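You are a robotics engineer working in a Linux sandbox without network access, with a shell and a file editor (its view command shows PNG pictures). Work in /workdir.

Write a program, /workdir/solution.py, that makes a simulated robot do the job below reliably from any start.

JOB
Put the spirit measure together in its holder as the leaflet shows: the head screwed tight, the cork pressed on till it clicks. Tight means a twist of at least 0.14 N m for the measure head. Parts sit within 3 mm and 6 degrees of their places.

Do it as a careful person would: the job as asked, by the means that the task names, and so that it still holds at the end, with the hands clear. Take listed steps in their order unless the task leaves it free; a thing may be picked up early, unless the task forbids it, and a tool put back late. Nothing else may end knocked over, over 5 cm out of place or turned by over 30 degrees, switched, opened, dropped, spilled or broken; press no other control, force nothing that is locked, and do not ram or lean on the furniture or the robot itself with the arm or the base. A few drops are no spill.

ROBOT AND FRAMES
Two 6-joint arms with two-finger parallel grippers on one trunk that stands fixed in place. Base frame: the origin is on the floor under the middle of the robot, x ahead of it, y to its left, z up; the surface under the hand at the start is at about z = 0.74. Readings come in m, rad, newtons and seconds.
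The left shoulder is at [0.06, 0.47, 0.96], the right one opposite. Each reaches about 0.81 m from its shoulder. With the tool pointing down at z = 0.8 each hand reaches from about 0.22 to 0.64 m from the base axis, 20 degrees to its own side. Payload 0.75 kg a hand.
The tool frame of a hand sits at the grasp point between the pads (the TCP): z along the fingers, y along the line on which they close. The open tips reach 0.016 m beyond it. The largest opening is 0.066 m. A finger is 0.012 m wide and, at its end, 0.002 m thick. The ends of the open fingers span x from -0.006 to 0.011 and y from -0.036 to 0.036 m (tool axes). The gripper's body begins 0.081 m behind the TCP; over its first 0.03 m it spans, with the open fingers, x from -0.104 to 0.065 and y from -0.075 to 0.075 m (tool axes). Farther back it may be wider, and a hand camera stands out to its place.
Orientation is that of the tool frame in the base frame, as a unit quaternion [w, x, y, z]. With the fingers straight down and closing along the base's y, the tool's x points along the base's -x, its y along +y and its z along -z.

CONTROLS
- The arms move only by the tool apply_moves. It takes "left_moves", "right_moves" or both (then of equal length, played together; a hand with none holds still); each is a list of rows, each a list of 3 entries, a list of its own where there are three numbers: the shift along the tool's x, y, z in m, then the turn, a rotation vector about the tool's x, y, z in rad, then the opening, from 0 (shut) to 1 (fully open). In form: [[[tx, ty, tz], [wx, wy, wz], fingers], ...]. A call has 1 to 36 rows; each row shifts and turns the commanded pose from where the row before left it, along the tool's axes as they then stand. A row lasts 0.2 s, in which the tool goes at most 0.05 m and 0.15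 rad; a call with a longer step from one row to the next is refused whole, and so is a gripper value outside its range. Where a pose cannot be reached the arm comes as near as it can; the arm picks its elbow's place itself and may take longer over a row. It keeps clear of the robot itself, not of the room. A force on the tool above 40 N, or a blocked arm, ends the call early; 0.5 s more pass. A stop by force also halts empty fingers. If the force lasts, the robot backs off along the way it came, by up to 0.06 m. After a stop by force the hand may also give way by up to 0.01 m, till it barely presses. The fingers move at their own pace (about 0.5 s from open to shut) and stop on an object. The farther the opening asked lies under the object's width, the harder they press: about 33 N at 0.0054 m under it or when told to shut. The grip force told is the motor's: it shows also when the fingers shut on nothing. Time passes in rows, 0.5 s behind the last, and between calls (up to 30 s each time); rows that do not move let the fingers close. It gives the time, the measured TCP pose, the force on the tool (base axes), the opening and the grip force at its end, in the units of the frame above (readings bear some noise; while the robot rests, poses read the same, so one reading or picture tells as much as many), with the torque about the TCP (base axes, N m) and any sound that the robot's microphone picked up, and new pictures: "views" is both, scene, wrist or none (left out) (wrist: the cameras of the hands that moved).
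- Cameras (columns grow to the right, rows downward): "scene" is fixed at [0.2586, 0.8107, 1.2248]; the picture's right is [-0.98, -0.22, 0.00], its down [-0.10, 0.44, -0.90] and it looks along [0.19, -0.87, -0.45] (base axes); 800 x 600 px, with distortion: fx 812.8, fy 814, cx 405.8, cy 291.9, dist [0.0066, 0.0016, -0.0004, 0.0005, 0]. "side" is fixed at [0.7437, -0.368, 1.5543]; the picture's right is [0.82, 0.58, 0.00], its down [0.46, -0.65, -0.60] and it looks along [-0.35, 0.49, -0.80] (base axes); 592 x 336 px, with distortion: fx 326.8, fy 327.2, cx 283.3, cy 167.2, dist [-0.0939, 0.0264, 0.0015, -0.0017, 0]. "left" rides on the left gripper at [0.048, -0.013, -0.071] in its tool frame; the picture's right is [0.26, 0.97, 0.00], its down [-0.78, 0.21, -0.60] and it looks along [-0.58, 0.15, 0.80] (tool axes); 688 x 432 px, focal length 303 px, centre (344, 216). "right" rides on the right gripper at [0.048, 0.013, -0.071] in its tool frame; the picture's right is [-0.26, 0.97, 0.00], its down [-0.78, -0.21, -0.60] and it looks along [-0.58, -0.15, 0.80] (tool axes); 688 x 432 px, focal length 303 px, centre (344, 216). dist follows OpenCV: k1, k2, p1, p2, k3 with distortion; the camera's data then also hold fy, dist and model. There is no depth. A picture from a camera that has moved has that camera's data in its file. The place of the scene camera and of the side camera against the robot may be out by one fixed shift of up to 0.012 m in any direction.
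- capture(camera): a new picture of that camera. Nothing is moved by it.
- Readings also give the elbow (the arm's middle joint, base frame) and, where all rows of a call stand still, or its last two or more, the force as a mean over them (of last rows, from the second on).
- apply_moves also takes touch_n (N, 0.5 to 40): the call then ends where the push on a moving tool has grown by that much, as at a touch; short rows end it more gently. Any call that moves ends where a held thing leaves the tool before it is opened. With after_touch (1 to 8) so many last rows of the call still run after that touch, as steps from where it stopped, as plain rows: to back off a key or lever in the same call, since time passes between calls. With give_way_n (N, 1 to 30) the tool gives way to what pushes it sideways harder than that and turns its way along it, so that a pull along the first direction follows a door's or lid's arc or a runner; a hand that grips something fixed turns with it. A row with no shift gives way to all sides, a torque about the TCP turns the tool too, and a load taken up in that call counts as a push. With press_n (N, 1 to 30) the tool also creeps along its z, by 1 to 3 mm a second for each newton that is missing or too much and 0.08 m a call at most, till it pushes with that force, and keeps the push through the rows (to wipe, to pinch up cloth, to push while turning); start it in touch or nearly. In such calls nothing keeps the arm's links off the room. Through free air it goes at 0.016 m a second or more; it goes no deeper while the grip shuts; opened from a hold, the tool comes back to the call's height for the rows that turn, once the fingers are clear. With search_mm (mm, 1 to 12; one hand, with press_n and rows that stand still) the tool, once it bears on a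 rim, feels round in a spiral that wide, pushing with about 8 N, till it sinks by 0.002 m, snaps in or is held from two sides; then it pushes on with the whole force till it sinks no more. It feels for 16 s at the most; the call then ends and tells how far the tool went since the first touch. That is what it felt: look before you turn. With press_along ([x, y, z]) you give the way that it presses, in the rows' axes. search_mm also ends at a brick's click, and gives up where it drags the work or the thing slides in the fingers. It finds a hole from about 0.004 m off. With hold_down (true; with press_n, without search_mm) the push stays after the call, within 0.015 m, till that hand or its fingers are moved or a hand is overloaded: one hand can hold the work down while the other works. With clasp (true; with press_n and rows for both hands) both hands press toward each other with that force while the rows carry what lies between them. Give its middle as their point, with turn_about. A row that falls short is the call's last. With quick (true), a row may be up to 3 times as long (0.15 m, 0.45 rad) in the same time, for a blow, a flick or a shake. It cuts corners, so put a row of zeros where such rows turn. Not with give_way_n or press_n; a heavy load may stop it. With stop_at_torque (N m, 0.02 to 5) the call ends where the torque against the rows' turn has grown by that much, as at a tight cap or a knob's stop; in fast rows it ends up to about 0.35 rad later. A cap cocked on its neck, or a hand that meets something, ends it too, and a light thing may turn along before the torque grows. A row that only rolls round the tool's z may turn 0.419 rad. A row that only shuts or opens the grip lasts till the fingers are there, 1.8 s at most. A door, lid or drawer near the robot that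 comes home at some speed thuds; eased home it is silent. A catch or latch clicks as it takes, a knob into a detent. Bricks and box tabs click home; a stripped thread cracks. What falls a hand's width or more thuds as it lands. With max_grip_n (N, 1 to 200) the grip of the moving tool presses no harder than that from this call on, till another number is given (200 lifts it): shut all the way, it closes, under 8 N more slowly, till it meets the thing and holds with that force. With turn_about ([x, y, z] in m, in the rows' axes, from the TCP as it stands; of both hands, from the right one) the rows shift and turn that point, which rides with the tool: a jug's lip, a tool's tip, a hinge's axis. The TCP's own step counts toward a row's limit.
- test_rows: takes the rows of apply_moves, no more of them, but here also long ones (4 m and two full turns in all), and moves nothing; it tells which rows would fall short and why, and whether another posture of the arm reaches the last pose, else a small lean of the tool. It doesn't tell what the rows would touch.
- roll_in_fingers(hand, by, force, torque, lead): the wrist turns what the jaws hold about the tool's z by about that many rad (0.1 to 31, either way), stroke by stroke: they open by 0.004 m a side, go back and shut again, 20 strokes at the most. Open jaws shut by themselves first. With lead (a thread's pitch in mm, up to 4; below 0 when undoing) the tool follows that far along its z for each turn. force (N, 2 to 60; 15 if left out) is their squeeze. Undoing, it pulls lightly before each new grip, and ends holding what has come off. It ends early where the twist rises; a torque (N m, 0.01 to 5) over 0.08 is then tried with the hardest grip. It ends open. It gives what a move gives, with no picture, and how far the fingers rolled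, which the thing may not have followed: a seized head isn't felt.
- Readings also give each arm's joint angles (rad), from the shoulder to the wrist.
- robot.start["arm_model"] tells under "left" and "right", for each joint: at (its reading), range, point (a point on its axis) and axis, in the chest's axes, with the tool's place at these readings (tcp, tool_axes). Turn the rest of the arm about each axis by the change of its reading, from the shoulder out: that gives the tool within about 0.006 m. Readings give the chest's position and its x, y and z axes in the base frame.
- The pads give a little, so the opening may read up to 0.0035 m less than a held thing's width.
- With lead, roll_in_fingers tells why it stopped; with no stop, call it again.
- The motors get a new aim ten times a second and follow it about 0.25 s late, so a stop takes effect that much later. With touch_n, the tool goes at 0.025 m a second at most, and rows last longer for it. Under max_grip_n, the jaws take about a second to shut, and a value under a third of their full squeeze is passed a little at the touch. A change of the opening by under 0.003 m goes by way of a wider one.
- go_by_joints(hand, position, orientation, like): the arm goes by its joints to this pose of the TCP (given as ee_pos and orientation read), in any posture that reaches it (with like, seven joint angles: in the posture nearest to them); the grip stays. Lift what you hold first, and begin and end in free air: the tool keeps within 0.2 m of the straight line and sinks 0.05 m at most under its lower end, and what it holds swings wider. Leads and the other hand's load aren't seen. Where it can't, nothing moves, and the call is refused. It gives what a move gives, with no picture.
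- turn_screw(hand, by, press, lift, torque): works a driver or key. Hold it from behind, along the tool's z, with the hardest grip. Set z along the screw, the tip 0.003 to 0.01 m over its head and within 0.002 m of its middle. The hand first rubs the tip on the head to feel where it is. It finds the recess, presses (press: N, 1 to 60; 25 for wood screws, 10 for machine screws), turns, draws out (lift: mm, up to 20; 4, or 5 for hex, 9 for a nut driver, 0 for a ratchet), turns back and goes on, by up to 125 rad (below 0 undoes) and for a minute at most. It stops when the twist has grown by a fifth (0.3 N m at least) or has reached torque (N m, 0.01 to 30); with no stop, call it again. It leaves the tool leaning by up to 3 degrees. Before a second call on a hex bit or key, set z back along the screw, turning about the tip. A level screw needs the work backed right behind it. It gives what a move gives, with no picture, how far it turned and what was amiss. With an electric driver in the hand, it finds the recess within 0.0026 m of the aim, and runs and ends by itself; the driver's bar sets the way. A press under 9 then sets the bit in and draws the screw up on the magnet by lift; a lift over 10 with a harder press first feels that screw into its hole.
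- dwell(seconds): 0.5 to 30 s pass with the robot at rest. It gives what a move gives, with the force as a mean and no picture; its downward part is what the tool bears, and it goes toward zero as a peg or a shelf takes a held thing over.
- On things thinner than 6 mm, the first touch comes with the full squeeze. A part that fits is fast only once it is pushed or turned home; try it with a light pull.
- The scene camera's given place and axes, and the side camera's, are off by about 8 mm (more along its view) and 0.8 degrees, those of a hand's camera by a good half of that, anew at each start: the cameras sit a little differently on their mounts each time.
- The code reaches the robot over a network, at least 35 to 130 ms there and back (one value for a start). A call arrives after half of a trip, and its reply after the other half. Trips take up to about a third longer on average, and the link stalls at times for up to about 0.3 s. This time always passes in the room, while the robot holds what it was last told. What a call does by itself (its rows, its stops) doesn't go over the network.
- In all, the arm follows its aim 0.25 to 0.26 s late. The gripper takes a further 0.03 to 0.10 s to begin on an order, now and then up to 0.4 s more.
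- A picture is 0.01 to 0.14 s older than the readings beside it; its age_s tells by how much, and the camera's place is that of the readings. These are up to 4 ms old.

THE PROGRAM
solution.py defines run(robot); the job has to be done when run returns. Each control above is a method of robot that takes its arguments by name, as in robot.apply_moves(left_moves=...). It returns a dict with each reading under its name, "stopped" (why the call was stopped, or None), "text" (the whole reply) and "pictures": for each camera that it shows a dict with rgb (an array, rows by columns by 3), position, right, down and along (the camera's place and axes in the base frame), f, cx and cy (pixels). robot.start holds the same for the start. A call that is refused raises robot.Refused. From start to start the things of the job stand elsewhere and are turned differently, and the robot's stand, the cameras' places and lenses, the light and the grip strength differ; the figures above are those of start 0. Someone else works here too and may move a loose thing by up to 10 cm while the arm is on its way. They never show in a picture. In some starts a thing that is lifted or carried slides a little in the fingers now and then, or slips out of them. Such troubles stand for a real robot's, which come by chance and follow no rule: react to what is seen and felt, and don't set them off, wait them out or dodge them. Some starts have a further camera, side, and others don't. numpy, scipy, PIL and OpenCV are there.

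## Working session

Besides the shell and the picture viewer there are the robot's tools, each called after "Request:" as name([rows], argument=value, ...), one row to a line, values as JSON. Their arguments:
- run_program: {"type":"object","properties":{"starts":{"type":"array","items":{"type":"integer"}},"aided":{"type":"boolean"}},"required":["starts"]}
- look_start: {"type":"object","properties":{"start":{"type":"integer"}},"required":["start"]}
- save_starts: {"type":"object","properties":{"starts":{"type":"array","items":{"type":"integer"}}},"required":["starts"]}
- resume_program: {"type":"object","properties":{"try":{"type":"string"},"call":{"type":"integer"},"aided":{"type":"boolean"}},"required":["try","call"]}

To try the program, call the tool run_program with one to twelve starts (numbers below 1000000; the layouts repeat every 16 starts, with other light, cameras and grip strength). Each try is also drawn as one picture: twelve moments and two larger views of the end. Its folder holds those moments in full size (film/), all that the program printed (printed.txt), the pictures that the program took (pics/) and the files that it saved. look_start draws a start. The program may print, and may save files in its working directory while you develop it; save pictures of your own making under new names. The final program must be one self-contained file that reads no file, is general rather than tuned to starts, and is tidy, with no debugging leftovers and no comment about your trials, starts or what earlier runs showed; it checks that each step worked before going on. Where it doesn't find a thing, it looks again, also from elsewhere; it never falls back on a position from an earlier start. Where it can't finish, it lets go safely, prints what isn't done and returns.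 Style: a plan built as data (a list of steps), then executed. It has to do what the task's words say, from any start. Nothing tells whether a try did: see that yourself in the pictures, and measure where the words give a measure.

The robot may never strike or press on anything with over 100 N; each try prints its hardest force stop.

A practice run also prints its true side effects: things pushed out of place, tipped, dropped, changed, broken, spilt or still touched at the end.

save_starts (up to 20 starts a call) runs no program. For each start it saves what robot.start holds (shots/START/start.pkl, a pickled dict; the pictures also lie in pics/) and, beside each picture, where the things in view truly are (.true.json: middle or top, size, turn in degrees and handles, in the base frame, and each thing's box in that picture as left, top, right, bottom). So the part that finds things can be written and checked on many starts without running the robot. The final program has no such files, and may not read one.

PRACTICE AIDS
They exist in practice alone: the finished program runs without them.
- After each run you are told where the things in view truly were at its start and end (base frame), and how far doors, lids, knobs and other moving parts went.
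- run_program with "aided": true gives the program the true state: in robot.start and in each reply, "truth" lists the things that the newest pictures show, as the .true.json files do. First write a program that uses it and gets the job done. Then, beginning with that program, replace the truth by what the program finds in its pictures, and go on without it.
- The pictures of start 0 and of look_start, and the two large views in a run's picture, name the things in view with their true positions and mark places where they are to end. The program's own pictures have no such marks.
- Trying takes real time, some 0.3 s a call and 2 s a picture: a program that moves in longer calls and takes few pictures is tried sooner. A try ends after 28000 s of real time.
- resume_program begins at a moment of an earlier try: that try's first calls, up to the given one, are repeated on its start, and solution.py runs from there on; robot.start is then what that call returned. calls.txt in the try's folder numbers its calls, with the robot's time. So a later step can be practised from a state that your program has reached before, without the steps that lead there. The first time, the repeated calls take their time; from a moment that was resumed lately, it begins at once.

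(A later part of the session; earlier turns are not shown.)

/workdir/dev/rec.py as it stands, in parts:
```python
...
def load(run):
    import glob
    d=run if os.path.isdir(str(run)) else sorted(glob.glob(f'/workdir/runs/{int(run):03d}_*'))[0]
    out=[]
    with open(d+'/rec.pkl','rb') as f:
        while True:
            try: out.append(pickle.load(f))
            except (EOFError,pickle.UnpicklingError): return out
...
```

```bash
cd /workdir/runs; for s in 32 34 35 40 42 44; do echo "== $s"; awk '/^SCREW /,/^SCREWED/' 022_start$s/log.txt | grep -E "stroke|TRUE|turn" | sed 's/  */ /g' | cut -c1-230; done
```

```text
== 32
 stroke 0 w 0.0484 m -0.01 STOP left stopped in row 4 (left hand): the torque grew by the amount asked; the commanded pose is now the measured one []
turn 0.23 0.23 dt 1.8 w 0.0484 m -0.06 f [ 0.3 -0.2 1.2] off [ 0.8 0.1 -0.4] ['stopped in row 4 (left hand): the torque grew by the amount asked; the commanded pose is now the measured one']
 TRUE head [0.481, 0.08, 0.859] 131.0 0 err [ 1.2 -2.3 -1. ] body err [ 2.2 -2.9 -1.2] 0
 TRUE head [0.481, 0.08, 0.859] 131.0 0 err [ 3. -2.6 -1.5] body err [ 2.2 -2.9 -1.2] 0
== 34
 stroke 0 w 0.0492 m -0.03 turn 1.70 1.70 dt 4.8 w 0.0492 m 0.09 f [-6.1 -8.7 2.7] off [1.7 0.7 0.8] []
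 TRUE head [0.48, -0.02, 0.859] 102.0 0 err [-0.3 1.3 -0.1] body err [-1.1 1.6 -0.6] 0
 stroke 1 w 0.05 m -0.05 turn 1.70 3.40 dt 5.2 w 0.05 m 0.08 f [-5.6 -8.8 -0.1] off [0.8 0.6 0.1] []
 TRUE head [0.48, -0.02, 0.858] 5.0 0 err [-0.3 1.3 0.9] body err [-1.1 1.6 -0.6] 0
 stroke 2 w 0.05 m -0.06 turn 1.71 5.11 dt 4.8 w 0.05 m 0.06 f [-5.3 -9.5 0. ] off [-0.7 1.6 -1.3] []
 TRUE head [0.48, -0.02, 0.858] -92.0 0 err [-0.3 1.3 0.9] body err [-1.1 1.6 -0.6] 0
 stroke 3 w 0.0488 m 0.07 turn 1.71 6.81 dt 4.8 w 0.0488 m 0.11 f [-5.6 -8.2 3.7] off [ 0.5 0.9 -0.1] []
 TRUE head [0.48, -0.02, 0.858] 170.0 0 err [-0.3 1.3 0.9] body err [-1.1 1.6 -0.6] 0
 stroke 4 w 0.0492 m 0.07 turn 1.71 8.52 dt 6.0 w 0.0488 m 0.08 f [-5.6 -9.1 2.2] off [ 0.9 -0. -0.2] []
 TRUE head [0.48, -0.02, 0.857] 73.0 0 err [-0.3 1.3 1.9] body err [-1.1 1.6 -0.6] 0
 stroke 5 w 0.05 m -0.01 turn 1.70 10.22 dt 5.6 w 0.05 m 0.1 f [-5.5 -7.9 1.6] off [0. 1.2 0.5] []
 TRUE head [0.481, -0.02, 0.857] -23.0 0 err [-1.3 1.3 1.9] body err [-2.1 1.6 -0.6] 0
 stroke 6 w 0.05 m 0.01 turn 1.72 11.94 dt 5.6 w 0.05 m 0.13 f [-6.3 -9.2 0.8] off [0.7 1.3 0.1] []
 TRUE head [0.48, -0.02, 0.856] -122.0 0 err [-0.3 1.3 2.9] body err [-1.1 1.6 -0.6] 0
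 stroke 7 w 0.0492 m -0.09 turn 1.69 13.63 dt 4.9 w 0.0488 m 0.07 f [-5.1 -8.7 1.1] off [0.7 0.7 0.4] []
 TRUE head [0.48, -0.02, 0.856] 140.0 0 err [-0.3 1.3 2.9] body err [-1.1 1.6 -0.6] 0
 stroke 8 w 0.0488 m -0.08 STOP right stopped in row 3 (right hand): the torque grew by the amount asked; the commanded pose is now the measured one []
turn 0.01 13.63 dt 1.0 w 0.0488 m -0.08 f [-9.6 -7.7 -2.4] off [0.4 1. 4.1] ['stopped in row 3 (right hand): the torque grew by the amount asked; the commanded pose is now the measured one']
 TRUE head [0.48, -0.02, 0.856] 139.0 0 err [-0.3 1.3 2.9] body err [-1.1 1.6 -0.6] 0
 TRUE head [0.48, -0.02, 0.856] 139.0 0 err [-0.6 1.7 -1.2] body err [-1.1 1.6 -0.6] 0
== 35
 stroke 0 w 0.0499 m 0.07 turn 1.71 1.71 dt 5.7 w 0.0499 m 0.14 f [-10.3 5.5 1.5] off [ 0.6 -1.3 0.1] []
 TRUE head [0.53, 0.03, 0.859] 125.0 0 err [-6.2 1.6 -0.6] body err [-5.2 2. -0.2] 0
 stroke 1 w 0.0499 m -0.09 turn 1.70 3.41 dt 7.3 w 0.0499 m 0.12 f [-8.2 6.2 -0.4] off [ 0.6 1.2 -0.8] []
 TRUE head [0.53, 0.03, 0.858] 28.0 0 err [-6.2 1.6 0.4] body err [-5.2 2. -0.2] 0
 stroke 2 w 0.049 m -0.02 turn 1.70 5.11 dt 5.3 w 0.0487 m 0.12 f [-11.5 7.6 3.1] off [ 0.8 -0.7 -0.1] []
 TRUE head [0.531, 0.03, 0.858] -69.0 0 err [-7.2 1.6 0.4] body err [-6.2 2. -0.2] 0
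 stroke 3 w 0.0492 m -0.14 turn 1.71 6.82 dt 5.6 w 0.049 m 0.08 f [-10.3 5.8 0.8] off [ 0.3 0.1 -0.6] []
 TRUE head [0.53, 0.03, 0.858] -167.0 0 err [-6.2 1.6 0.4] body err [-5.2 2. -0.2] 0
 stroke 4 w 0.0499 m 0.11 turn 1.70 8.53 dt 4.9 w 0.0499 m 0.11 f [-9.2 5.9 5. ] off [ 1.2 0.6 -0.8] []
 TRUE head [0.53, 0.03, 0.857] 96.0 0 err [-6.2 1.6 1.4] body err [-5.2 2. -0.2] 0
 stroke 5 w 0.0499 m -0.13 turn 1.71 10.23 dt 7.3 w 0.0497 m 0.12 f [-7.3 5.5 0. ] off [ 0.2 0.9 -0.7] []
 TRUE head [0.53, 0.03, 0.857] -2.0 0 err [-6.2 1.6 1.4] body err [-5.2 2. -0.2] 0
 stroke 6 w 0.0487 m -0.08 turn 1.70 11.93 dt 7.3 w 0.0487 m 0.1 f [-10.2 6.6 0.7] off [ 0.2 -0.1 -0.7] []
 TRUE head [0.53, 0.03, 0.856] -100.0 0 err [-6.2 1.6 2.4] body err [-5.2 2. -0.2] 0
 stroke 7 w 0.049 m -0.03 turn 1.71 13.64 dt 6.9 w 0.0492 m 0.13 f [-10.5 6.7 2.5] off [ 1.4 -2.5 1.2] []
 TRUE head [0.529, 0.031, 0.856] 163.0 0 err [-5.2 0.6 2.4] body err [-4.2 1. -0.2] 0
 stroke 8 w 0.0499 m 0.08 STOP left stopped in row 3 (left hand): the torque grew by the amount asked; the commanded pose is now the measured one []
turn 0.08 13.72 dt 1.3 w 0.0499 m -0.09 f [-7.1 9.9 -1.6] off [ 0.9 -0.3 5.7] ['stopped in row 3 (left hand): the torque grew by the amount asked; the commanded pose is now the measured one']
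 TRUE head [0.53, 0.03, 0.856] 158.0 0 err [-6.2 1.6 2.4] body err [-5.2 2. -0.2] 0
 TRUE head [0.53, 0.03, 0.856] 158.0 0 err [-4.7 2.2 -1.1] body err [-5.2 2. -0.2] 0
== 40
 stroke 0 w 0.0495 m 0.01 STOP left stopped in row 3 (left hand): the torque grew by the amount asked; the commanded pose is now the measured one []
turn 0.02 0.02 dt 1.0 w 0.0495 m -0.06 f [-6.9 8.7 -1.8] off [0.4 0.8 3.4] ['stopped in row 3 (left hand): the torque grew by the amount asked; the commanded pose is now the measured one']
 TRUE head [0.48, 0.08, 0.859] 169.0 0 err [ 0. -4.1 -1. ] body err [ 1.6 -1. -1. ] 0
 TRUE head [0.48, 0.08, 0.859] 169.0 0 err [ 1.5 -2.2 -1.6] body err [ 1.6 -1. -1. ] 0
== 42
 stroke 0 w 0.0493 m -0.04 turn 1.71 1.71 dt 4.7 w 0.049 m 0.06 f [-8.8 7.9 3. ] off [ 0.2 -0.4 0.7] []
 TRUE head [0.48, 0.03, 0.859] 71.0 0 err [-0.1 -1.2 -0.7] body err [-1.3 0.1 0. ] 0
 stroke 1 w 0.049 m -0.03 STOP left stopped in row 3 (left hand): the torque grew by the amount asked; the commanded pose is now the measured one []
turn 0.01 1.72 dt 1.0 w 0.049 m -0.08 f [-6.9 9.7 -1.1] off [0.5 1.5 1.7] ['stopped in row 3 (left hand): the torque grew by the amount asked; the commanded pose is now the measured one']
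 TRUE head [0.48, 0.03, 0.859] 71.0 0 err [-0.1 -1.2 -0.7] body err [-1.3 0.1 0. ] 0
 TRUE head [0.48, 0.03, 0.859] 71.0 0 err [-0.1 -0.5 -0.6] body err [-1.3 0.1 0. ] 0
== 44
 stroke 0 w 0.0493 m 0.0 turn 1.69 1.69 dt 5.2 w 0.0493 m 0.15 f [-6.3 -8.7 3.7] off [-0.5 1.3 0.8] []
 TRUE head [0.53, -0.07, 0.859] -148.0 0 err [-3.2 -1.2 -1.6] body err [-3.2 -1.2 -1. ] 0
 stroke 1 w 0.0499 m -0.04 STOP right stopped in row 3 (right hand): the torque grew by the amount asked; the commanded pose is now the measured one []
turn 0.01 1.69 dt 1.0 w 0.0499 m -0.08 f [-10. -6.1 -2. ] off [-1.4 0.8 3.7] ['stopped in row 3 (right hand): the torque grew by the amount asked; the commanded pose is now the measured one']
 TRUE head [0.53, -0.07, 0.859] -149.0 0 err [-3.2 -1.2 -1.6] body err [-3.2 -1.2 -1. ] 0
 TRUE head [0.53, -0.07, 0.859] -149.0 0 err [-3. -1.6 -2.2] body err [-3.2 -1.2 -1. ] 0
```

```bash
cd /workdir/runs; for s in 34 35 32; do echo "== $s"; grep -E "^  press" 022_start$s/log.txt | sed 's/  */ /g' | cut -c1-160 | awk 'NR%2==1'; done; for s in 34 35; do echo "== $s";  awk '/^CLICKED/,0' 022_start$s/log.txt | grep -E "probe|TRUE" | sed 's/  */ /g' | cut -c1-170; done
```

```text
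== 34
 press 1 [-0.8 -0.9 -2.8] -0.2 [-2.4 -1.4 0.6] lead [-1. 21. 3. 2. 2. -6.] None []
 press 3 [-0.9 -0.9 -4.1] -1.5 [-4.8 -3.1 4.1] lead [-2. 30. -0. 3. 12. -7.] None []
 press 5 [-1.2 -0.8 -4.1] -1.5 [-3.9 -3.3 6.7] lead [-3. 37. 9. 5. 3. -8.] None []
 press 7 [ 0.1 -1. -5.1] -2.5 [-3.9 -3.3 8.5] lead [-2. 42. 15. 3. 4. -8.] None []
 press 9 [ 0.1 -1.8 -8.5] -5.9 [-2.5 -2.7 11.7] lead [ 2. 46. 15. -3. 10. -0.] None []
 press 11 [-0.2 -1.7 -9.3] -6.7 [ 3.5 1.3 16. ] lead [ 2. 55. 15. 2. 15. -5.] None []
 press 13 [-0.4 -1.6 -9.3] -6.7 [-0.7 -2. 18.2] lead [ 3. 67. 12. 6. 23. -8.] None []
 press 15 [-1. -1.9 -9.2] -6.7 [-5.3 -5.9 17.1] lead [ 4. 74. 23. 6. 8. -1.] None []
 press 17 [ 0.7 -1. -9.8] -7.2 [-0.9 -4.2 28.3] lead [ 6. 80. 27. 3. 15. 5.] None []
 press 19 [ 0.6 -0.9 -9.9] -7.3 [-1.8 -4.1 32.2] lead [ 8. 88. 27. 6. 26. -2.] None []
== 35
 press 1 [-0.7 -0.3 -2.8] -0.2 [1. 0.4 2. ] lead [-1. 19. 12. 2. 0. 1.] None []
 press 3 [-0.8 -0.9 -4. ] -1.4 [1.4 1.9 4.7] lead [-1. 28. 14. 12. 6. 6.] None []
 press 5 [-0.6 -1. -4.2] -1.6 [ 0.7 -2.7 7.7] lead [-0. 39. 17. 16. 9. 4.] None []
 press 7 [-0.7 -1.1 -4.2] -1.7 [ 1.5 0.2 13.4] lead [ 2. 50. 21. 9. 12. 11.] None []
 press 9 [-0.9 -1.4 -4.4] -1.8 [ 1.6 -0.3 17.2] lead [ 3. 62. 22. 12. 15. 1.] None []
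 press 11 [-0.9 -1.4 -4.5] -1.9 [-1.3 -3.4 17.5] lead [ 4. 74. 22. 17. 18. -6.] None []
 press 13 [-1.1 -0.9 -5.3] -2.7 [-0.1 -3.5 19.5] lead [ 4. 83. 28. 18. 16. -1.] None []
 press 15 [-1.8 -1.2 -7.7] -5.2 [-0.6 -3.9 23. ] lead [ 4. 94. 25. 21. 20. 5.] None []
 press 17 [-1.4 -1.2 -7.9] -5.3 [-0.2 -3.6 25.6] lead [ 3. 106. 25. 31. 23. -2.] None []
 press 19 [-1. -1.5 -8.2] -5.6 [-3.1 -9.8 26.9] lead [ 4. 118. 26. 36. 25. -6.] None []
 press 21 [ 0.3 -1.2 -8.6] -6.1 [ 1.3 -3.3 30. ] lead [ 6. 121. 45. 30. 11. 1.] None []
== 32
 press 1 [-0.5 -1.2 -2.6] 0.5 [1.9 2.5 0. ] lead [ 2. 13. 13. -1. -1. -2.] None []
 press 3 [-1.1 -1. -3.9] -0.8 [-0.7 -0.3 3.5] lead [ 1. 24. 13. 2. 6. -3.] None ['heard: snap']
 press 5 [-0.9 -0.8 -4.2] -1.0 [-2.1 -1.5 6.8] lead [ 2. 36. 10. -12. 16. 10.] None []
 press 7 [-0.7 -0.9 -4.3] -1.2 [-1.4 -3. 10.1] lead [ 1. 45. 16. -12. 16. 2.] None []
 press 9 [-0.6 -1. -4.6] -1.5 [-4.2 -4.6 11.4] lead [ 0. 55. 23. -6. 16. 2.] None []
 press 11 [-1.6 -1.6 -7.7] -4.6 [ 4.2 4.7 14.8] lead [ 0. 61. 28. -8. 12. 5.] None []
 press 13 [-0.2 -1.7 -8.3] -5.2 [-4.4 -5.3 15.9] lead [ 2. 72. 27. -13. 18. 13.] None []
 press 15 [ 0.6 -1.4 -8.6] -5.4 [ 4. 4.1 22.1] lead [ 3. 79. 37. -11. 17. 12.] None []
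 press 17 [ 1. -1.4 -8.8] -5.6 [ 5.1 5.5 26.3] lead [ 5. 86. 46. -4. 20. 0.] None []
 press 19 [ 1. -1.4 -9. ] -5.8 [ 7.6 7.2 32.9] lead [ 7. 95. 48. -3. 30. -3.] None []
== 34
 probe 0 turn 0.002 m [-0.27, 0.21, 0.11] f [2.8 3. 4.1] w 0.0485 off [ 0.1 -0.1 -0.1] lead [ 1. 7. 8. -5. -6. 10.] []
 TRUE head [0.479, -0.02, 0.856] 148.0 0 err [ 0.4 1.7 -1.2] body err [-1.1 1.6 -0.6] 0
 probe 1 turn 0.018 m [-0.21, 0.27, 0.08] f [4.2 3.8 5.3] w 0.0485 off [ 0.9 0.3 -0.1] lead [ 2. 4. 11. -9. -5. 7.] []
 probe 2 turn 0.032 m [0.11, 0.14, 0.09] f [3.1 2.4 7.3] w 0.0485 off [ 1.1 0.7 -0.2] lead [ 2. 7. 4. -13. 6. 7.] []
 probe 3 turn 0.045 m [0.02, 0.23, 0.11] f [5.5 3.4 6. ] w 0.0485 off [ 1.1 0.7 -0.2] lead [ 1. 7. 5. -7. 5. -0.] []
 probe 4 turn 0.055 m [0.03, 0.26, 0.06] f [5.6 4.7 6.3] w 0.0485 off [ 1.1 0.7 -0.3] lead [ 1. 6. 6. -7. 5. -0.] []
 probe 5 turn 0.064 m [0.14, 0.17, 0.06] f [3.3 3.3 5.9] w 0.0485 off [ 1.1 0.8 -0.2] lead [ 1. 5. 8. -6. 2. -1.] []
 TRUE head [0.48, -0.019, 0.856] 144.0 0 err [-0.6 0.7 -1.2] body err [-1.1 0.6 -0.6] 0
 probe 6 turn 0.067 m [0.14, 0.22, 0.09] f [1.8 1. 5.9] w 0.0485 off [ 1. 0.9 -0.2] lead [ 1. 5. 9. -9. 0. 8.] []
 probe 7 turn 0.081 m [-0.18, 0.37, 0.05] f [3.8 3.3 7.5] w 0.0485 off [ 1. 0.8 -0.3] lead [ 1. 6. 6. -6. 4. 2.] []
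 probe 8 turn 0.089 m [-0.23, 0.33, 0.07] f [4.3 2. 6.6] w 0.0485 off [ 1. 0.8 -0.2] lead [ 1. 7. 3. -10. 7. 8.] []
 probe 9 turn 0.103 m [0.15, 0.18, 0.09] f [1.1 0.7 6.3] w 0.0485 off [ 1. 0.9 -0.2] lead [ 1. 6. 6. -9. 4. 2.] []
 probe 10 turn 0.108 m [-0.19, 0.3, 0.1] f [3.7 2.1 6.6] w 0.0485 off [ 1.2 0.9 -0.3] lead [ 2. 5. 8. -10. 2. 9.] []
 TRUE head [0.481, -0.019, 0.856] 142.0 0 err [-1.6 0.7 -1.2] body err [-1.1 0.6 -0.6] 0
 probe 11 turn 0.119 m [0.14, 0.16, 0.03] f [0.5 0.5 5.9] w 0.0485 off [ 1.2 1. -0.3] lead [ 2. 3. 12. -8. -2. 5.] []
 probe 12 turn 0.129 m [0.05, 0.16, 0.04] f [5.5 3.2 7. ] w 0.0485 off [ 1. 0.7 -0.3] lead [ 1. 9. -1. -11. 13. 10.] []
 probe 13 turn 0.144 m [0.15, 0.13, 0.05] f [2.7 1.5 4.8] w 0.0485 off [ 0.9 0.9 -0.3] lead [ 0. 7. 3. -4. 7. -3.] []
 probe 14 turn 0.145 m [-0.07, 0.06, 0.05] f [4.3 3.2 4.4] w 0.0485 off [ 0.9 0.8 -0.2] lead [ 2. 7. 3. -11. 7. 12.] []
 probe 15 turn 0.160 m [-0.21, 0.26, 0.07] f [4.2 4. 8.1] w 0.0485 off [ 1.3 0.8 -0.3] lead [ 3. 5. 7. -13. 3. 8.] []
 TRUE head [0.481, -0.019, 0.856] 139.0 0 err [-1.6 0.7 -1.2] body err [-2.1 0.6 -0.6] 0
 probe 16 turn 0.173 m [0.14, 0.16, 0.08] f [4. 3.9 5.9] w 0.0485 off [ 1.1 0.8 -0.3] lead [ 1. 6. 5. -7. 5. -0.] []
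 probe 17 turn 0.175 m [-0.21, 0.22, 0.11] f [5.9 5.7 6.9] w 0.0485 off [ 1. 0.6 -0.4] lead [ 3. 7. 1. -15. 9. 15.] []
 probe 18 turn 0.188 m [0.12, 0.13, 0.05] f [1.2 0.2 4.7] w 0.0485 off [ 1. 0.9 -0.3] lead [ 2. 7. 2. -11. 8. 9.] []
 probe 19 turn 0.191 m [-0.23, 0.24, 0.11] f [4.8 3.5 6.6] w 0.0485 off [ 1.1 0.8 -0.3] lead [ 3. 4. 7. -15. 1. 18.] []
 probe 20 turn 0.220 m [0.06, 0.23, 0.04] f [4. 3.4 6.6] w 0.0485 off [ 1.3 0.9 -0.3] lead [ 2. 4. 9. -10. 1. 10.] []
 TRUE head [0.481, -0.019, 0.856] 136.0 0 err [-1.6 0.7 -1.2] body err [-2.1 0.6 -0.6] 0
 probe 21 turn 0.249 m [0.16, 0.11, 0.04] f [3.6 4.1 6.2] w 0.0485 off [ 1. 0.9 -0.4] lead [ 1. 10. -6. -12. 20. 9.] []
 probe 22 turn 0.271 m [-0.03, 0.16, 0.06] f [2.2 1.2 4.4] w 0.0485 off [ 0.9 0.9 -0.4] lead [ 1. 8. -2. -10. 14. 9.] []
 probe 23 turn 0.298 m [-0.2, 0.3, 0.02] f [4.7 3.3 6.7] w 0.0485 off [ 1.3 1. -0.5] lead [ 2. 5. 3. -12. 9. 8.] []
 probe 24 turn 0.326 m [0.13, 0.16, 0.06] f [5. 5. 6.] w 0.0485 off [ 1.2 1.1 -0.4] lead [ 1. 5. 5. -3. 7. -2.] []
 probe 25 turn 0.344 m [-0.11, 0.21, 0.04] f [4.8 4.3 6.2] w 0.0485 off [ 1.3 1. -0.5] lead [ 3. 5. 3. -15. 9. 14.] []
 TRUE head [0.481, -0.019, 0.856] 129.0 0 err [-1.6 0.7 -1.2] body err [-2.1 0.6 -0.6] 0
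 probe 26 turn 0.366 m [-0.15, 0.14, 0.04] f [5.6 5.5 5.8] w 0.0485 off [ 1.2 0.9 -0.5] lead [ 4. 6. 1. -16. 11. 17.] []
 probe 27 turn 0.388 m [-0.21, 0.15, 0.06] f [5. 5. 6.] w 0.0485 off [ 1.2 0.8 -0.6] lead [ 4. 6. 2. -17. 10. 22.] []
 probe 28 turn 0.412 m [-0.13, 0.13, 0.04] f [3.3 2.7 3.8] w 0.0485 off [ 1.2 0.9 -0.5] lead [ 4. 6. 2. -16. 9. 22.] []
 probe 29 turn 0.440 m [-0.24, 0.19, 0.06] f [5.1 6. 6.3] w 0.0485 off [ 1.1 1. -0.6] lead [ 3. 4. 5. -13. 5. 16.] []
 probe 30 turn 0.463 m [-0.12, 0.11, 0.04] f [2.5 2.6 4. ] w 0.0485 off [ 1. 1. -0.5] lead [ 3. 6. 2. -12. 9. 16.] []
 TRUE head [0.481, -0.019, 0.856] 122.0 0 err [-1.6 0.7 -1.2] body err [-2.1 0.6 -0.6] 0
 probe 31 turn 0.486 m [-0.04, 0.03, 0.02] f [2.9 2.9 4. ] w 0.0485 off [ 0.9 1. -0.6] lead [ 3. 6. 2. -13. 8. 18.] []
 probe 32 turn 0.511 m [0.0, 0.05, 0.05] f [1.6 1.8 3.3] w 0.0485 off [ 1. 0.8 -0.5] lead [ 3. 6. 1. -11. 9. 17.] []
 probe 33 turn 0.536 m [0.02, 0.01, 0.0] f [1.1 2.4 2.2] w 0.0485 off [ 0.9 0.8 -0.6] lead [ 3. 6. 2. -10. 8. 16.] []
 probe 34 turn 0.564 m [0.02, 0.0, 0.0] f [0.6 1.5 1. ] w 0.0485 off [ 0.7 0.7 -0.5] lead [ 2. 7. -1. -5. 11. 9.] []
 probe 35 turn 0.588 m [0.13, -0.12, 0.05] f [ 0.4 -0.5 -0.3] w 0.0485 off [ 0.5 0.7 -0.5] lead [ 1. 8. -2. -1. 11. 6.] []
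 TRUE head [0.48, -0.02, 0.856] 114.0 0 err [-0.6 1.7 -1.2] body err [-1.1 0.6 -0.6] 0
== 35
 probe 0 turn 0.003 m [0.09, 0.11, 0.1] f [ 3.7 -4.9 1.9] w 0.0494 off [ 0.1 -0.1 -0. ] lead [ 4. -3. 7. -4. 0. 7.] []
 TRUE head [0.53, 0.031, 0.856] 156.0 0 err [-4.7 1.2 -1.1] body err [-5.2 1. -0.2] 0
 probe 1 turn 0.019 m [0.22, 0.16, 0.15] f [ 4.3 -5.7 4.6] w 0.0494 off [ 1.1 -0.4 -0.3] lead [ 1. -6. 11. 2. 2. -4.] []
 probe 2 turn 0.028 m [-0.15, -0.17, 0.02] f [ 1.5 -1.4 3.7] w 0.0494 off [ 0.8 -0.4 -0.2] lead [ 2. -7. 16. 6. -5. -7.] []
 probe 3 turn 0.032 m [0.15, 0.25, 0.13] f [ 3.8 -6.8 4.3] w 0.0494 off [ 0.9 -0.4 -0.3] lead [ 3. -8. 18. 1. -9. 2.] []
 probe 4 turn 0.043 m [0.06, 0.1, 0.1] f [ 4.9 -6.7 4.1] w 0.0494 off [ 0.6 -0.5 -0.3] lead [ 4. -7. 14. -6. -4. 7.] []
 probe 5 turn 0.064 m [0.18, -0.08, 0.11] f [ 6.8 -7.2 3.5] w 0.0494 off [ 0.8 -0.3 -0.3] lead [ 1. -4. 8. 4. 4. -10.] []
 TRUE head [0.531, 0.03, 0.856] 153.0 0 err [-5.7 2.2 -1.1] body err [-5.2 2. -0.2] 0
 probe 6 turn 0.069 m [0.18, 0.11, 0.14] f [ 5.4 -6.5 3.7] w 0.0494 off [ 0.3 0.1 -0.1] lead [ 2. -2. 5. -4. 4. 1.] []
 probe 7 turn 0.085 m [0.2, -0.11, 0.09] f [ 4.4 -4.3 3.5] w 0.0494 off [ 0.7 0.1 -0.1] lead [ 0. -2. 6. 5. 4. -11.] []
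 probe 8 turn 0.087 m [0.07, 0.18, 0.11] f [ 5.9 -8.1 3.1] w 0.0494 off [ 0.3 0.1 -0.2] lead [ 4. -3. 8. -8. -2. 5.] []
 probe 9 turn 0.101 m [0.35, 0.11, 0.1] f [ 5. -7. 3.7] w 0.0494 off [ 0.7 0.2 -0.2] lead [ 1. -3. 8. 1. -0. -6.] []
 probe 10 turn 0.107 m [0.2, 0.17, 0.08] f [ 4.9 -7. 3.9] w 0.0494 off [ 0.5 0.1 -0.2] lead [ 3. -2. 4. -8. 5. 7.] []
 TRUE head [0.53, 0.03, 0.856] 150.0 0 err [-4.7 2.2 -1.1] body err [-5.2 2. -0.2] 0
 probe 11 turn 0.120 m [0.2, -0.1, 0.08] f [ 2.1 -2.9 3.6] w 0.0494 off [ 0.6 0.1 -0.1] lead [ 1. -3. 8. 0. 1. -4.] []
 probe 12 turn 0.129 m [0.27, 0.13, 0.1] f [ 4. -5.6 4.9] w 0.0494 off [ 1.5 -0. -0.4] lead [ 1. -4. 8. -2. 5. -0.] []
 probe 13 turn 0.137 m [0.01, -0.12, 0.03] f [ 3. -2.3 3.3] w 0.0494 off [ 1.2 -0.2 -0.4] lead [ 2. -6. 12. -3. -2. 1.] []
 probe 14 turn 0.144 m [0.0, -0.12, 0.01] f [ 2.3 -3. 3.6] w 0.0494 off [ 1.1 -0.1 -0.4] lead [ 3. -6. 14. -6. -6. 6.] []
 probe 15 turn 0.166 m [0.23, -0.17, 0.08] f [ 5.3 -7.1 4.1] w 0.0494 off [ 0.9 0.1 -0.4] lead [ 0. -3. 6. 2. 4. -11.] []
 TRUE head [0.531, 0.031, 0.856] 147.0 0 err [-5.7 1.2 -1.1] body err [-5.2 1. -0.2] 0
 probe 16 turn 0.171 m [-0.13, -0.28, 0.01] f [ 1.2 -2.1 0.5] w 0.0494 off [ 0.9 0.3 -0.3] lead [ 1. -2. 6. -2. 3. -2.] []
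 probe 17 turn 0.182 m [0.31, 0.07, 0.08] f [ 3.4 -5.2 5.1] w 0.0494 off [ 0.6 0.1 -0.4] lead [ 2. -3. 7. -6. 1. -0.] []
 probe 18 turn 0.195 m [0.21, -0.12, 0.07] f [ 4.9 -5.8 3.7] w 0.0494 off [ 1.1 -0.2 -0.3] lead [ 0. -4. 9. 2. 1. -9.] []
 probe 19 turn 0.206 m [0.18, -0.06, 0.03] f [ 2.8 -3.8 1.2] w 0.0494 off [ 0.9 -0.2 -0.3] lead [ 1. -5. 13. 2. -5. -11.] []
 probe 20 turn 0.227 m [0.27, -0.09, 0.11] f [ 5.3 -6.8 3.2] w 0.0494 off [ 1.3 -0.2 -0.3] lead [-0. -5. 13. 3. -3. -7.] []
 TRUE head [0.531, 0.031, 0.856] 143.0 1 err [-5.7 1.2 -1.1] body err [-5.2 2. -0.2] 1
 probe 21 turn 0.260 m [0.2, -0.17, 0.05] f [ 3.1 -4.3 3.8] w 0.0494 off [ 1.1 -0.1 -0.3] lead [ -0. -2. 5. -0. 6. -12.] []
 probe 22 turn 0.286 m [0.33, 0.08, 0.03] f [ 5.3 -6.2 4.1] w 0.0494 off [ 1.4 0.1 -0.3] lead [ -2. -3. 6. 4. 6. -17.] []
 probe 23 turn 0.309 m [-0.01, -0.22, 0.01] f [ 0.1 -1.3 2.8] w 0.0494 off [ 1.1 -0. -0.3] lead [ -1. -4. 9. 0. -1. -12.] []
 probe 24 turn 0.334 m [0.24, -0.12, 0.05] f [ 2.4 -2.7 2.2] w 0.0494 off [ 1.1 0.2 -0.3] lead [ -1. -4. 12. -1. -6. -12.] []
 probe 25 turn 0.357 m [0.37, 0.04, 0.09] f [ 5.5 -5.4 4. ] w 0.0494 off [ 1.1 -0.1 -0.4] lead [ 1. -4. 8. -11. 1. -0.] []
 TRUE head [0.531, 0.031, 0.856] 136.0 1 err [-5.7 1.2 -1.1] body err [-5.2 2. -0.2] 1
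 probe 26 turn 0.384 m [0.23, -0.22, 0.02] f [ 3.4 -3.2 2.7] w 0.0494 off [ 1. -0. -0.4] lead [-0. -4. 10. -8. -3. -5.] []
 probe 27 turn 0.411 m [0.11, -0.27, 0.01] f [ 2.3 -1.7 2.3] w 0.0494 off [ 1.1 -0.1 -0.3] lead [-1. -4. 9. -6. -0. -8.] []
 probe 28 turn 0.436 m [0.16, -0.29, 0.03] f [ 3.4 -2.9 1.9] w 0.0494 off [ 1.2 0. -0.2] lead [-2. -4. 10. -3. -2. -9.] []
 probe 29 turn 0.458 m [0.0, -0.41, 0.03] f [ 1.4 -1.8 -0.1] w 0.0494 off [ 1.3 0.2 -0. ] lead [-2. -4. 10. -7. -3. -3.] []
 probe 30 turn 0.483 m [-0.08, -0.42, 0.03] f [1.6 0.2 0. ] w 0.0494 off [ 1.7 0.4 -0.2] lead [-3. -4. 9. -7. -1. -3.] []
 TRUE head [0.532, 0.031, 0.856] 129.0 1 err [-6.7 1.2 -1.1] body err [-6.2 1. -0.2] 1
 probe 31 turn 0.518 m [-0.08, -0.45, 0.04] f [1.3 0.9 0.3] w 0.0494 off [ 1.6 0.6 -0.2] lead [ -5. -2. 4. 6. 5. -24.] []
 probe 32 turn 0.537 m [-0.03, -0.49, 0.03] f [-1.3 2.1 0.3] w 0.0494 off [1.2 0.7 0.1] lead [ -5. -1. 4. -0. 2. -12.] []
 probe 33 turn 0.562 m [-0.05, -0.42, 0.05] f [0.3 0.1 0. ] w 0.0494 off [ 0.5 0.6 -0. ] lead [ -4. 0. 0. -1. 5. -10.] []
 probe 34 turn 0.584 m [0.09, -0.2, 0.04] f [-0.2 2.8 -0.2] w 0.0494 off [0.4 1.5 0.6] lead [ -4. 1. 3. -10. -4. 1.] []
 probe 35 turn 0.612 m [0.09, -0.22, 0.09] f [-1.6 2.6 0.6] w 0.0494 off [0.4 1.2 1. ] lead [-3. 4. -3. -9. 5. -4.] []
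 TRUE head [0.53, 0.032, 0.857] 121.0 2 err [-4.7 0.2 -2.1] body err [-5.2 1. -2.2] 2
```

```bash
cd /workdir/dev; cat > r2.py <<'E'
import rec,sys,re
for d in sys.argv[1:]:
    L=rec.load(d); out=[]
    for k,(n,kw,r) in enumerate(L):
        if isinstance(r,dict):
            for l in r.get('text','').split('\n'):
                if l.startswith('heard'): out.append(f"{k}@{r['time']:.0f} {l[7:]}")
    print(d[-7:],' | '.join(out))
E
python r2.py ../runs/022_*; cd ../runs; for s in 32 34 35 40 42 44; do echo == $s; grep -E "^  press|^  down" 022_start$s/log.txt | grep -B1 -A5 "press 1 " | sed 's/  */ /g' | cut -c1-140; grep -E "snap" 022_start$s/log.txt | sed 's/  */ /g'| cut -c1-140; grep "TRUE cork" 022_start$s/log.txt | tail -3; done
```

```text
start32 494@615 snap | 511@630 pop
start34 427@617 snap | 445@632 pop
start35 548@758 snap
start36 
start39 520@607 thud
start40 660@786 snap | 679@802 pop
start42 675@812 snap
start44 735@799 snap | 752@813 pop
== 32
 down 17 -0.1,-0.3,28,0 0.3,0.0,26,1 1.2,0.5,24,3 0.3,-0.6,18,3 1.3,-0.1,14,5 0.4,-0.4,6,4 -0.0,0.3,3,3
 press 1 [-0.5 -1.2 -2.6] 0.5 [1.9 2.5 0. ] lead [ 2. 13. 13. -1. -1. -2.] None []
 press 2 [-0.8 -1. -3.1] 0.0 [ 0. -0.3 1.1] lead [ 1. 19. 11. -0. 6. -1.] None []
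 press 3 [-1.1 -1. -3.9] -0.8 [-0.7 -0.3 3.5] lead [ 1. 24. 13. 2. 6. -3.] None ['heard: snap']
 press 4 [-1.2 -0.9 -4.1] -1.0 [-2.3 -2.7 5.1] lead [ 1. 30. 10. -5. 12. 2.] None []
 press 5 [-0.9 -0.8 -4.2] -1.0 [-2.1 -1.5 6.8] lead [ 2. 36. 10. -12. 16. 10.] None []
 press 6 [-0.8 -1. -4.2] -1.1 [1.1 3.3 9.8] lead [ 1. 40. 15. -10. 13. 4.] None []
 press 3 [-1.1 -1. -3.9] -0.8 [-0.7 -0.3 3.5] lead [ 1. 24. 13. 2. 6. -3.] None ['heard: snap']
   TRUE cork [0.478, 0.079, 0.903] 168.0 1 err [ 3.9 -2.5 -2. ] body err [ 2.2 -2.9 -1.2] 0
   TRUE cork [0.478, 0.08, 0.875] 167.0 1 err [ 6.  -2.2 -1.2] body err [ 3.2 -2.9 -1.2] 1
   TRUE cork [0.48, 0.079, 0.872] 164.0 0 err [ 4.  -1.5 -1.2] body err [ 3.2 -1.9 -1.2] 0
== 34
 down 17 0.8,0.1,29,0 0.0,0.9,27,1 -1.1,-0.4,22,0 -0.4,-0.1,18,3 -0.2,-0.1,11,3 -0.0,0.1,5,4 -0.0,0.0,3,3
 press 1 [-0.8 -0.9 -2.8] -0.2 [-2.4 -1.4 0.6] lead [-1. 21. 3. 2. 2. -6.] None []
 press 2 [-0.9 -0.9 -3.1] -0.5 [-0.8 -1.8 0.4] lead [-1. 25. 4. 1. 3. -6.] None ['heard: snap']
 press 3 [-0.9 -0.9 -4.1] -1.5 [-4.8 -3.1 4.1] lead [-2. 30. -0. 3. 12. -7.] None []
 press 4 [-1.3 -0.8 -4. ] -1.4 [-1.9 -1.9 5.9] lead [-3. 34. 4. 4. 7. -6.] None []
 press 5 [-1.2 -0.8 -4.1] -1.5 [-3.9 -3.3 6.7] lead [-3. 37. 9. 5. 3. -8.] None []
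 press 6 [-0.5 -0.9 -4. ] -1.4 [-1.7 -2. 8.4] lead [ -3. 41. 11. 7. 3. -11.] None []
 press 2 [-0.9 -0.9 -3.1] -0.5 [-0.8 -1.8 0.4] lead [-1. 25. 4. 1. 3. -6.] None ['heard: snap']
   TRUE cork [0.478, -0.018, 0.902] 114.0 1 err [-0.6  2.2 -1.1] body err [-1.1  1.6 -0.6] 0
   TRUE cork [0.478, -0.02, 0.872] 114.0 0 err [ 1.3  2.  -1.3] body err [-0.1  1.6 -0.6] 0
   TRUE cork [0.48, -0.02, 0.868] 123.0 0 err [-0.4  1.8 -1.2] body err [-1.1  1.6 -0.6] 0
== 35
 down 24 1.2,0.7,29,0 -0.3,-0.2,23,-1 -0.3,0.6,23,4 0.1,-0.0,19,6 -0.4,-0.5,13,7 -0.1,-0.3,9,6 0.5,0.1,3,6
 press 1 [-0.7 -0.3 -2.8] -0.2 [1. 0.4 2. ] lead [-1. 19. 12. 2. 0. 1.] None []
 press 2 [-0.8 -0.7 -3.9] -1.3 [1.2 0.4 1.6] lead [-1. 24. 11. 8. 6. 4.] None ['heard: snap']
 press 3 [-0.8 -0.9 -4. ] -1.4 [1.4 1.9 4.7] lead [-1. 28. 14. 12. 6. 6.] None []
 press 4 [-0.6 -1.1 -4.1] -1.5 [ 0.7 -0.7 7.6] lead [-1. 33. 16. 16. 6. 1.] None []
 press 5 [-0.6 -1. -4.2] -1.6 [ 0.7 -2.7 7.7] lead [-0. 39. 17. 16. 9. 4.] None []
 press 6 [-0.6 -1.1 -4.3] -1.7 [ 3.7 3.4 10.8] lead [ 1. 43. 21. 14. 8. 7.] None []
 press 2 [-0.8 -0.7 -3.9] -1.3 [1.2 0.4 1.6] lead [-1. 24. 11. 8. 6. 4.] None ['heard: snap']
   TRUE cork [0.528, 0.03, 0.906] -33.0 1 err [-4.6  1.8 -2. ] body err [-5.2  2.  -0.2] 0
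   TRUE cork [0.528, 0.03, 0.872] -33.0 2 err [-3.   2.4 -1.3] body err [-4.2  2.  -0.2] 0
   TRUE cork [0.53, 0.03, 0.868] -34.0 0 err [-4.7  2.2 -1.1] body err [-5.2  2.  -0.2] 0
== 40
 down 19 0.6,-0.3,29,0 -0.4,-0.0,25,0 -0.3,0.5,25,3 -0.8,0.1,21,4 -0.7,0.5,16,6 -0.5,0.7,9,5 -0.8,0.5,2,5 -0.8,0.5,2,5
 press 1 [ 0.3 -0.2 -0.4] 1.4 [0.8 2.6 1.9] lead [-3. 19. 9. 2. 4. -1.] None []
 press 2 [-0.4 0. -1.4] 0.4 [5.5 5.8 4.4] lead [-3. 22. 10. -6. 11. 1.] None ['heard: snap']
 press 3 [-0.5 0.1 -1.4] 0.4 [4.7 6.3 7.1] lead [ -2. 26. 14. -15. 14. 10.] None []
 press 4 [-0.8 -0.3 -1.5] 0.3 [-0.8 1.1 8.8] lead [ -2. 30. 17. -21. 14. 18.] None []
 press 5 [-0.8 -0.5 -1.5] 0.3 [ 5.7 8.9 10.6] lead [ -3. 36. 17. -20. 19. 17.] None []
 press 6 [-1.1 -0.2 -1.6] 0.2 [ 2.6 4.8 10.5] lead [ -5. 40. 21. -18. 19. 16.] None []
 press 2 [-0.4 0. -1.4] 0.4 [5.5 5.8 4.4] lead [-3. 22. 10. -6. 11. 1.] None ['heard: snap']
   TRUE cork [0.48, 0.077, 0.902] -43.0 1 err [ 2.  -2.9 -1.8] body err [ 1.6 -1.  -1. ] 0
   TRUE cork [0.48, 0.079, 0.872] -43.0 1 err [ 1.6 -1.6 -1.5] body err [ 1.6 -1.  -1. ] 0
   TRUE cork [0.48, 0.079, 0.872] -43.0 0 err [ 1.3 -1.8 -1.2] body err [ 1.6 -1.  -1. ] 0
== 42
 down 23 -0.2,0.1,29,0 -0.6,-0.5,25,1 0.1,0.5,26,7 -0.2,0.2,24,6 -0.4,-0.1,21,6 -1.1,-0.6,20,8 -1.0,-0.7,20,8
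 press 1 [0.2 0.2 0.1] 20.0 [ 1. 1.8 -0.2] lead [-1. 22. -6. -1. 9. -2.] None []
 press 2 [-0.6 -1. -1. ] 18.9 [ 0.2 -1.3 0. ] lead [-1. 26. -4. 2. 8. -5.] None []
 press 3 [-1.1 -2. -3.4] 16.5 [-1.2 -1.4 -1.4] lead [-1. 28. -1. 5. 3. -4.] None []
 press 4 [-1.2 -1.8 -6.8] 13.1 [1.6 2. 1. ] lead [-1. 27. 3. 7. 0. -7.] None []
 press 5 [ -0.6 -1.5 -11.3] 8.6 [2.1 0.7 0.5] lead [-1. 24. 5. 7. 4. -9.] None []
 press 6 [ -1.3 -2.5 -15.8] 4.1 [2.2 2.8 0.4] lead [ -1. 26. 1. 11. 8. -12.] None []
 press 7 [ -2.4 -1.8 -17.9] 2.0 [-2.4 -3.3 1.8] lead [ -3. 30. 0. 12. 7. -11.] None ['heard: snap']
   TRUE cork [0.48, 0.028, 0.905] 16.0 1 err [-0.8 -0.9 -0.7] body err [-1.3  0.1  0. ] 0
   TRUE cork [0.479, 0.028, 0.89] 16.0 2 err [0.1 0.2 0. ] body err [-1.3  1.1  0. ] 1
   TRUE cork [0.479, 0.03, 0.871] 15.0 0 err [ 0.9 -0.4 -0.5] body err [-0.3  0.1  0. ] 0
== 44
 down 15 0.5,0.5,27,0 1.4,-0.3,25,1 -0.4,-0.3,19,1 -1.8,0.2,14,2 0.5,-0.8,9,4 1.1,-1.1,4,4
 press 1 [ 0.3 0.4 -3.7] 0.5 [-5.5 3.6 -0.6] lead [ 0. 10. 16. 7. 0. -4.] None []
 press 2 [-0.8 0.2 -4.8] -0.6 [ 3. -5.2 2.6] lead [ 1. 14. 18. 11. 2. -1.] None ['heard: snap']
 press 3 [-0.2 0.1 -5.2] -1.0 [ 7.5 -8.3 8.5] lead [ 2. 19. 17. 18. 13. -2.] None []
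 press 4 [-0.6 0.1 -5.2] -1.0 [ 4.2 -5.7 8.5] lead [ 3. 25. 18. 23. 16. -4.] None []
 press 5 [-1.3 0.4 -5.2] -1.1 [ 1. -5.5 8.6] lead [ 4. 30. 23. 22. 12. -4.] None []
 press 6 [-1.6 0.5 -5.2] -1.0 [ 8.6 -11.7 11.7] lead [ 5. 37. 21. 28. 15. -11.] None []
 press 2 [-0.8 0.2 -4.8] -0.6 [ 3. -5.2 2.6] lead [ 1. 14. 18. 11. 2. -1.] None ['heard: snap']
   TRUE cork [0.529, -0.069, 0.904] -152.0 2 err [-2.8 -2.  -2.1] body err [-3.2 -1.2 -1. ] 0
   TRUE cork [0.531, -0.07, 0.875] -152.0 1 err [-3.6 -1.7 -1.5] body err [-3.2 -2.2 -1. ] 1
   TRUE cork [0.531, -0.07, 0.872] -152.0 0 err [-3.7 -1.2 -1.6] body err [-3.2 -1.2 -1. ] 0
```

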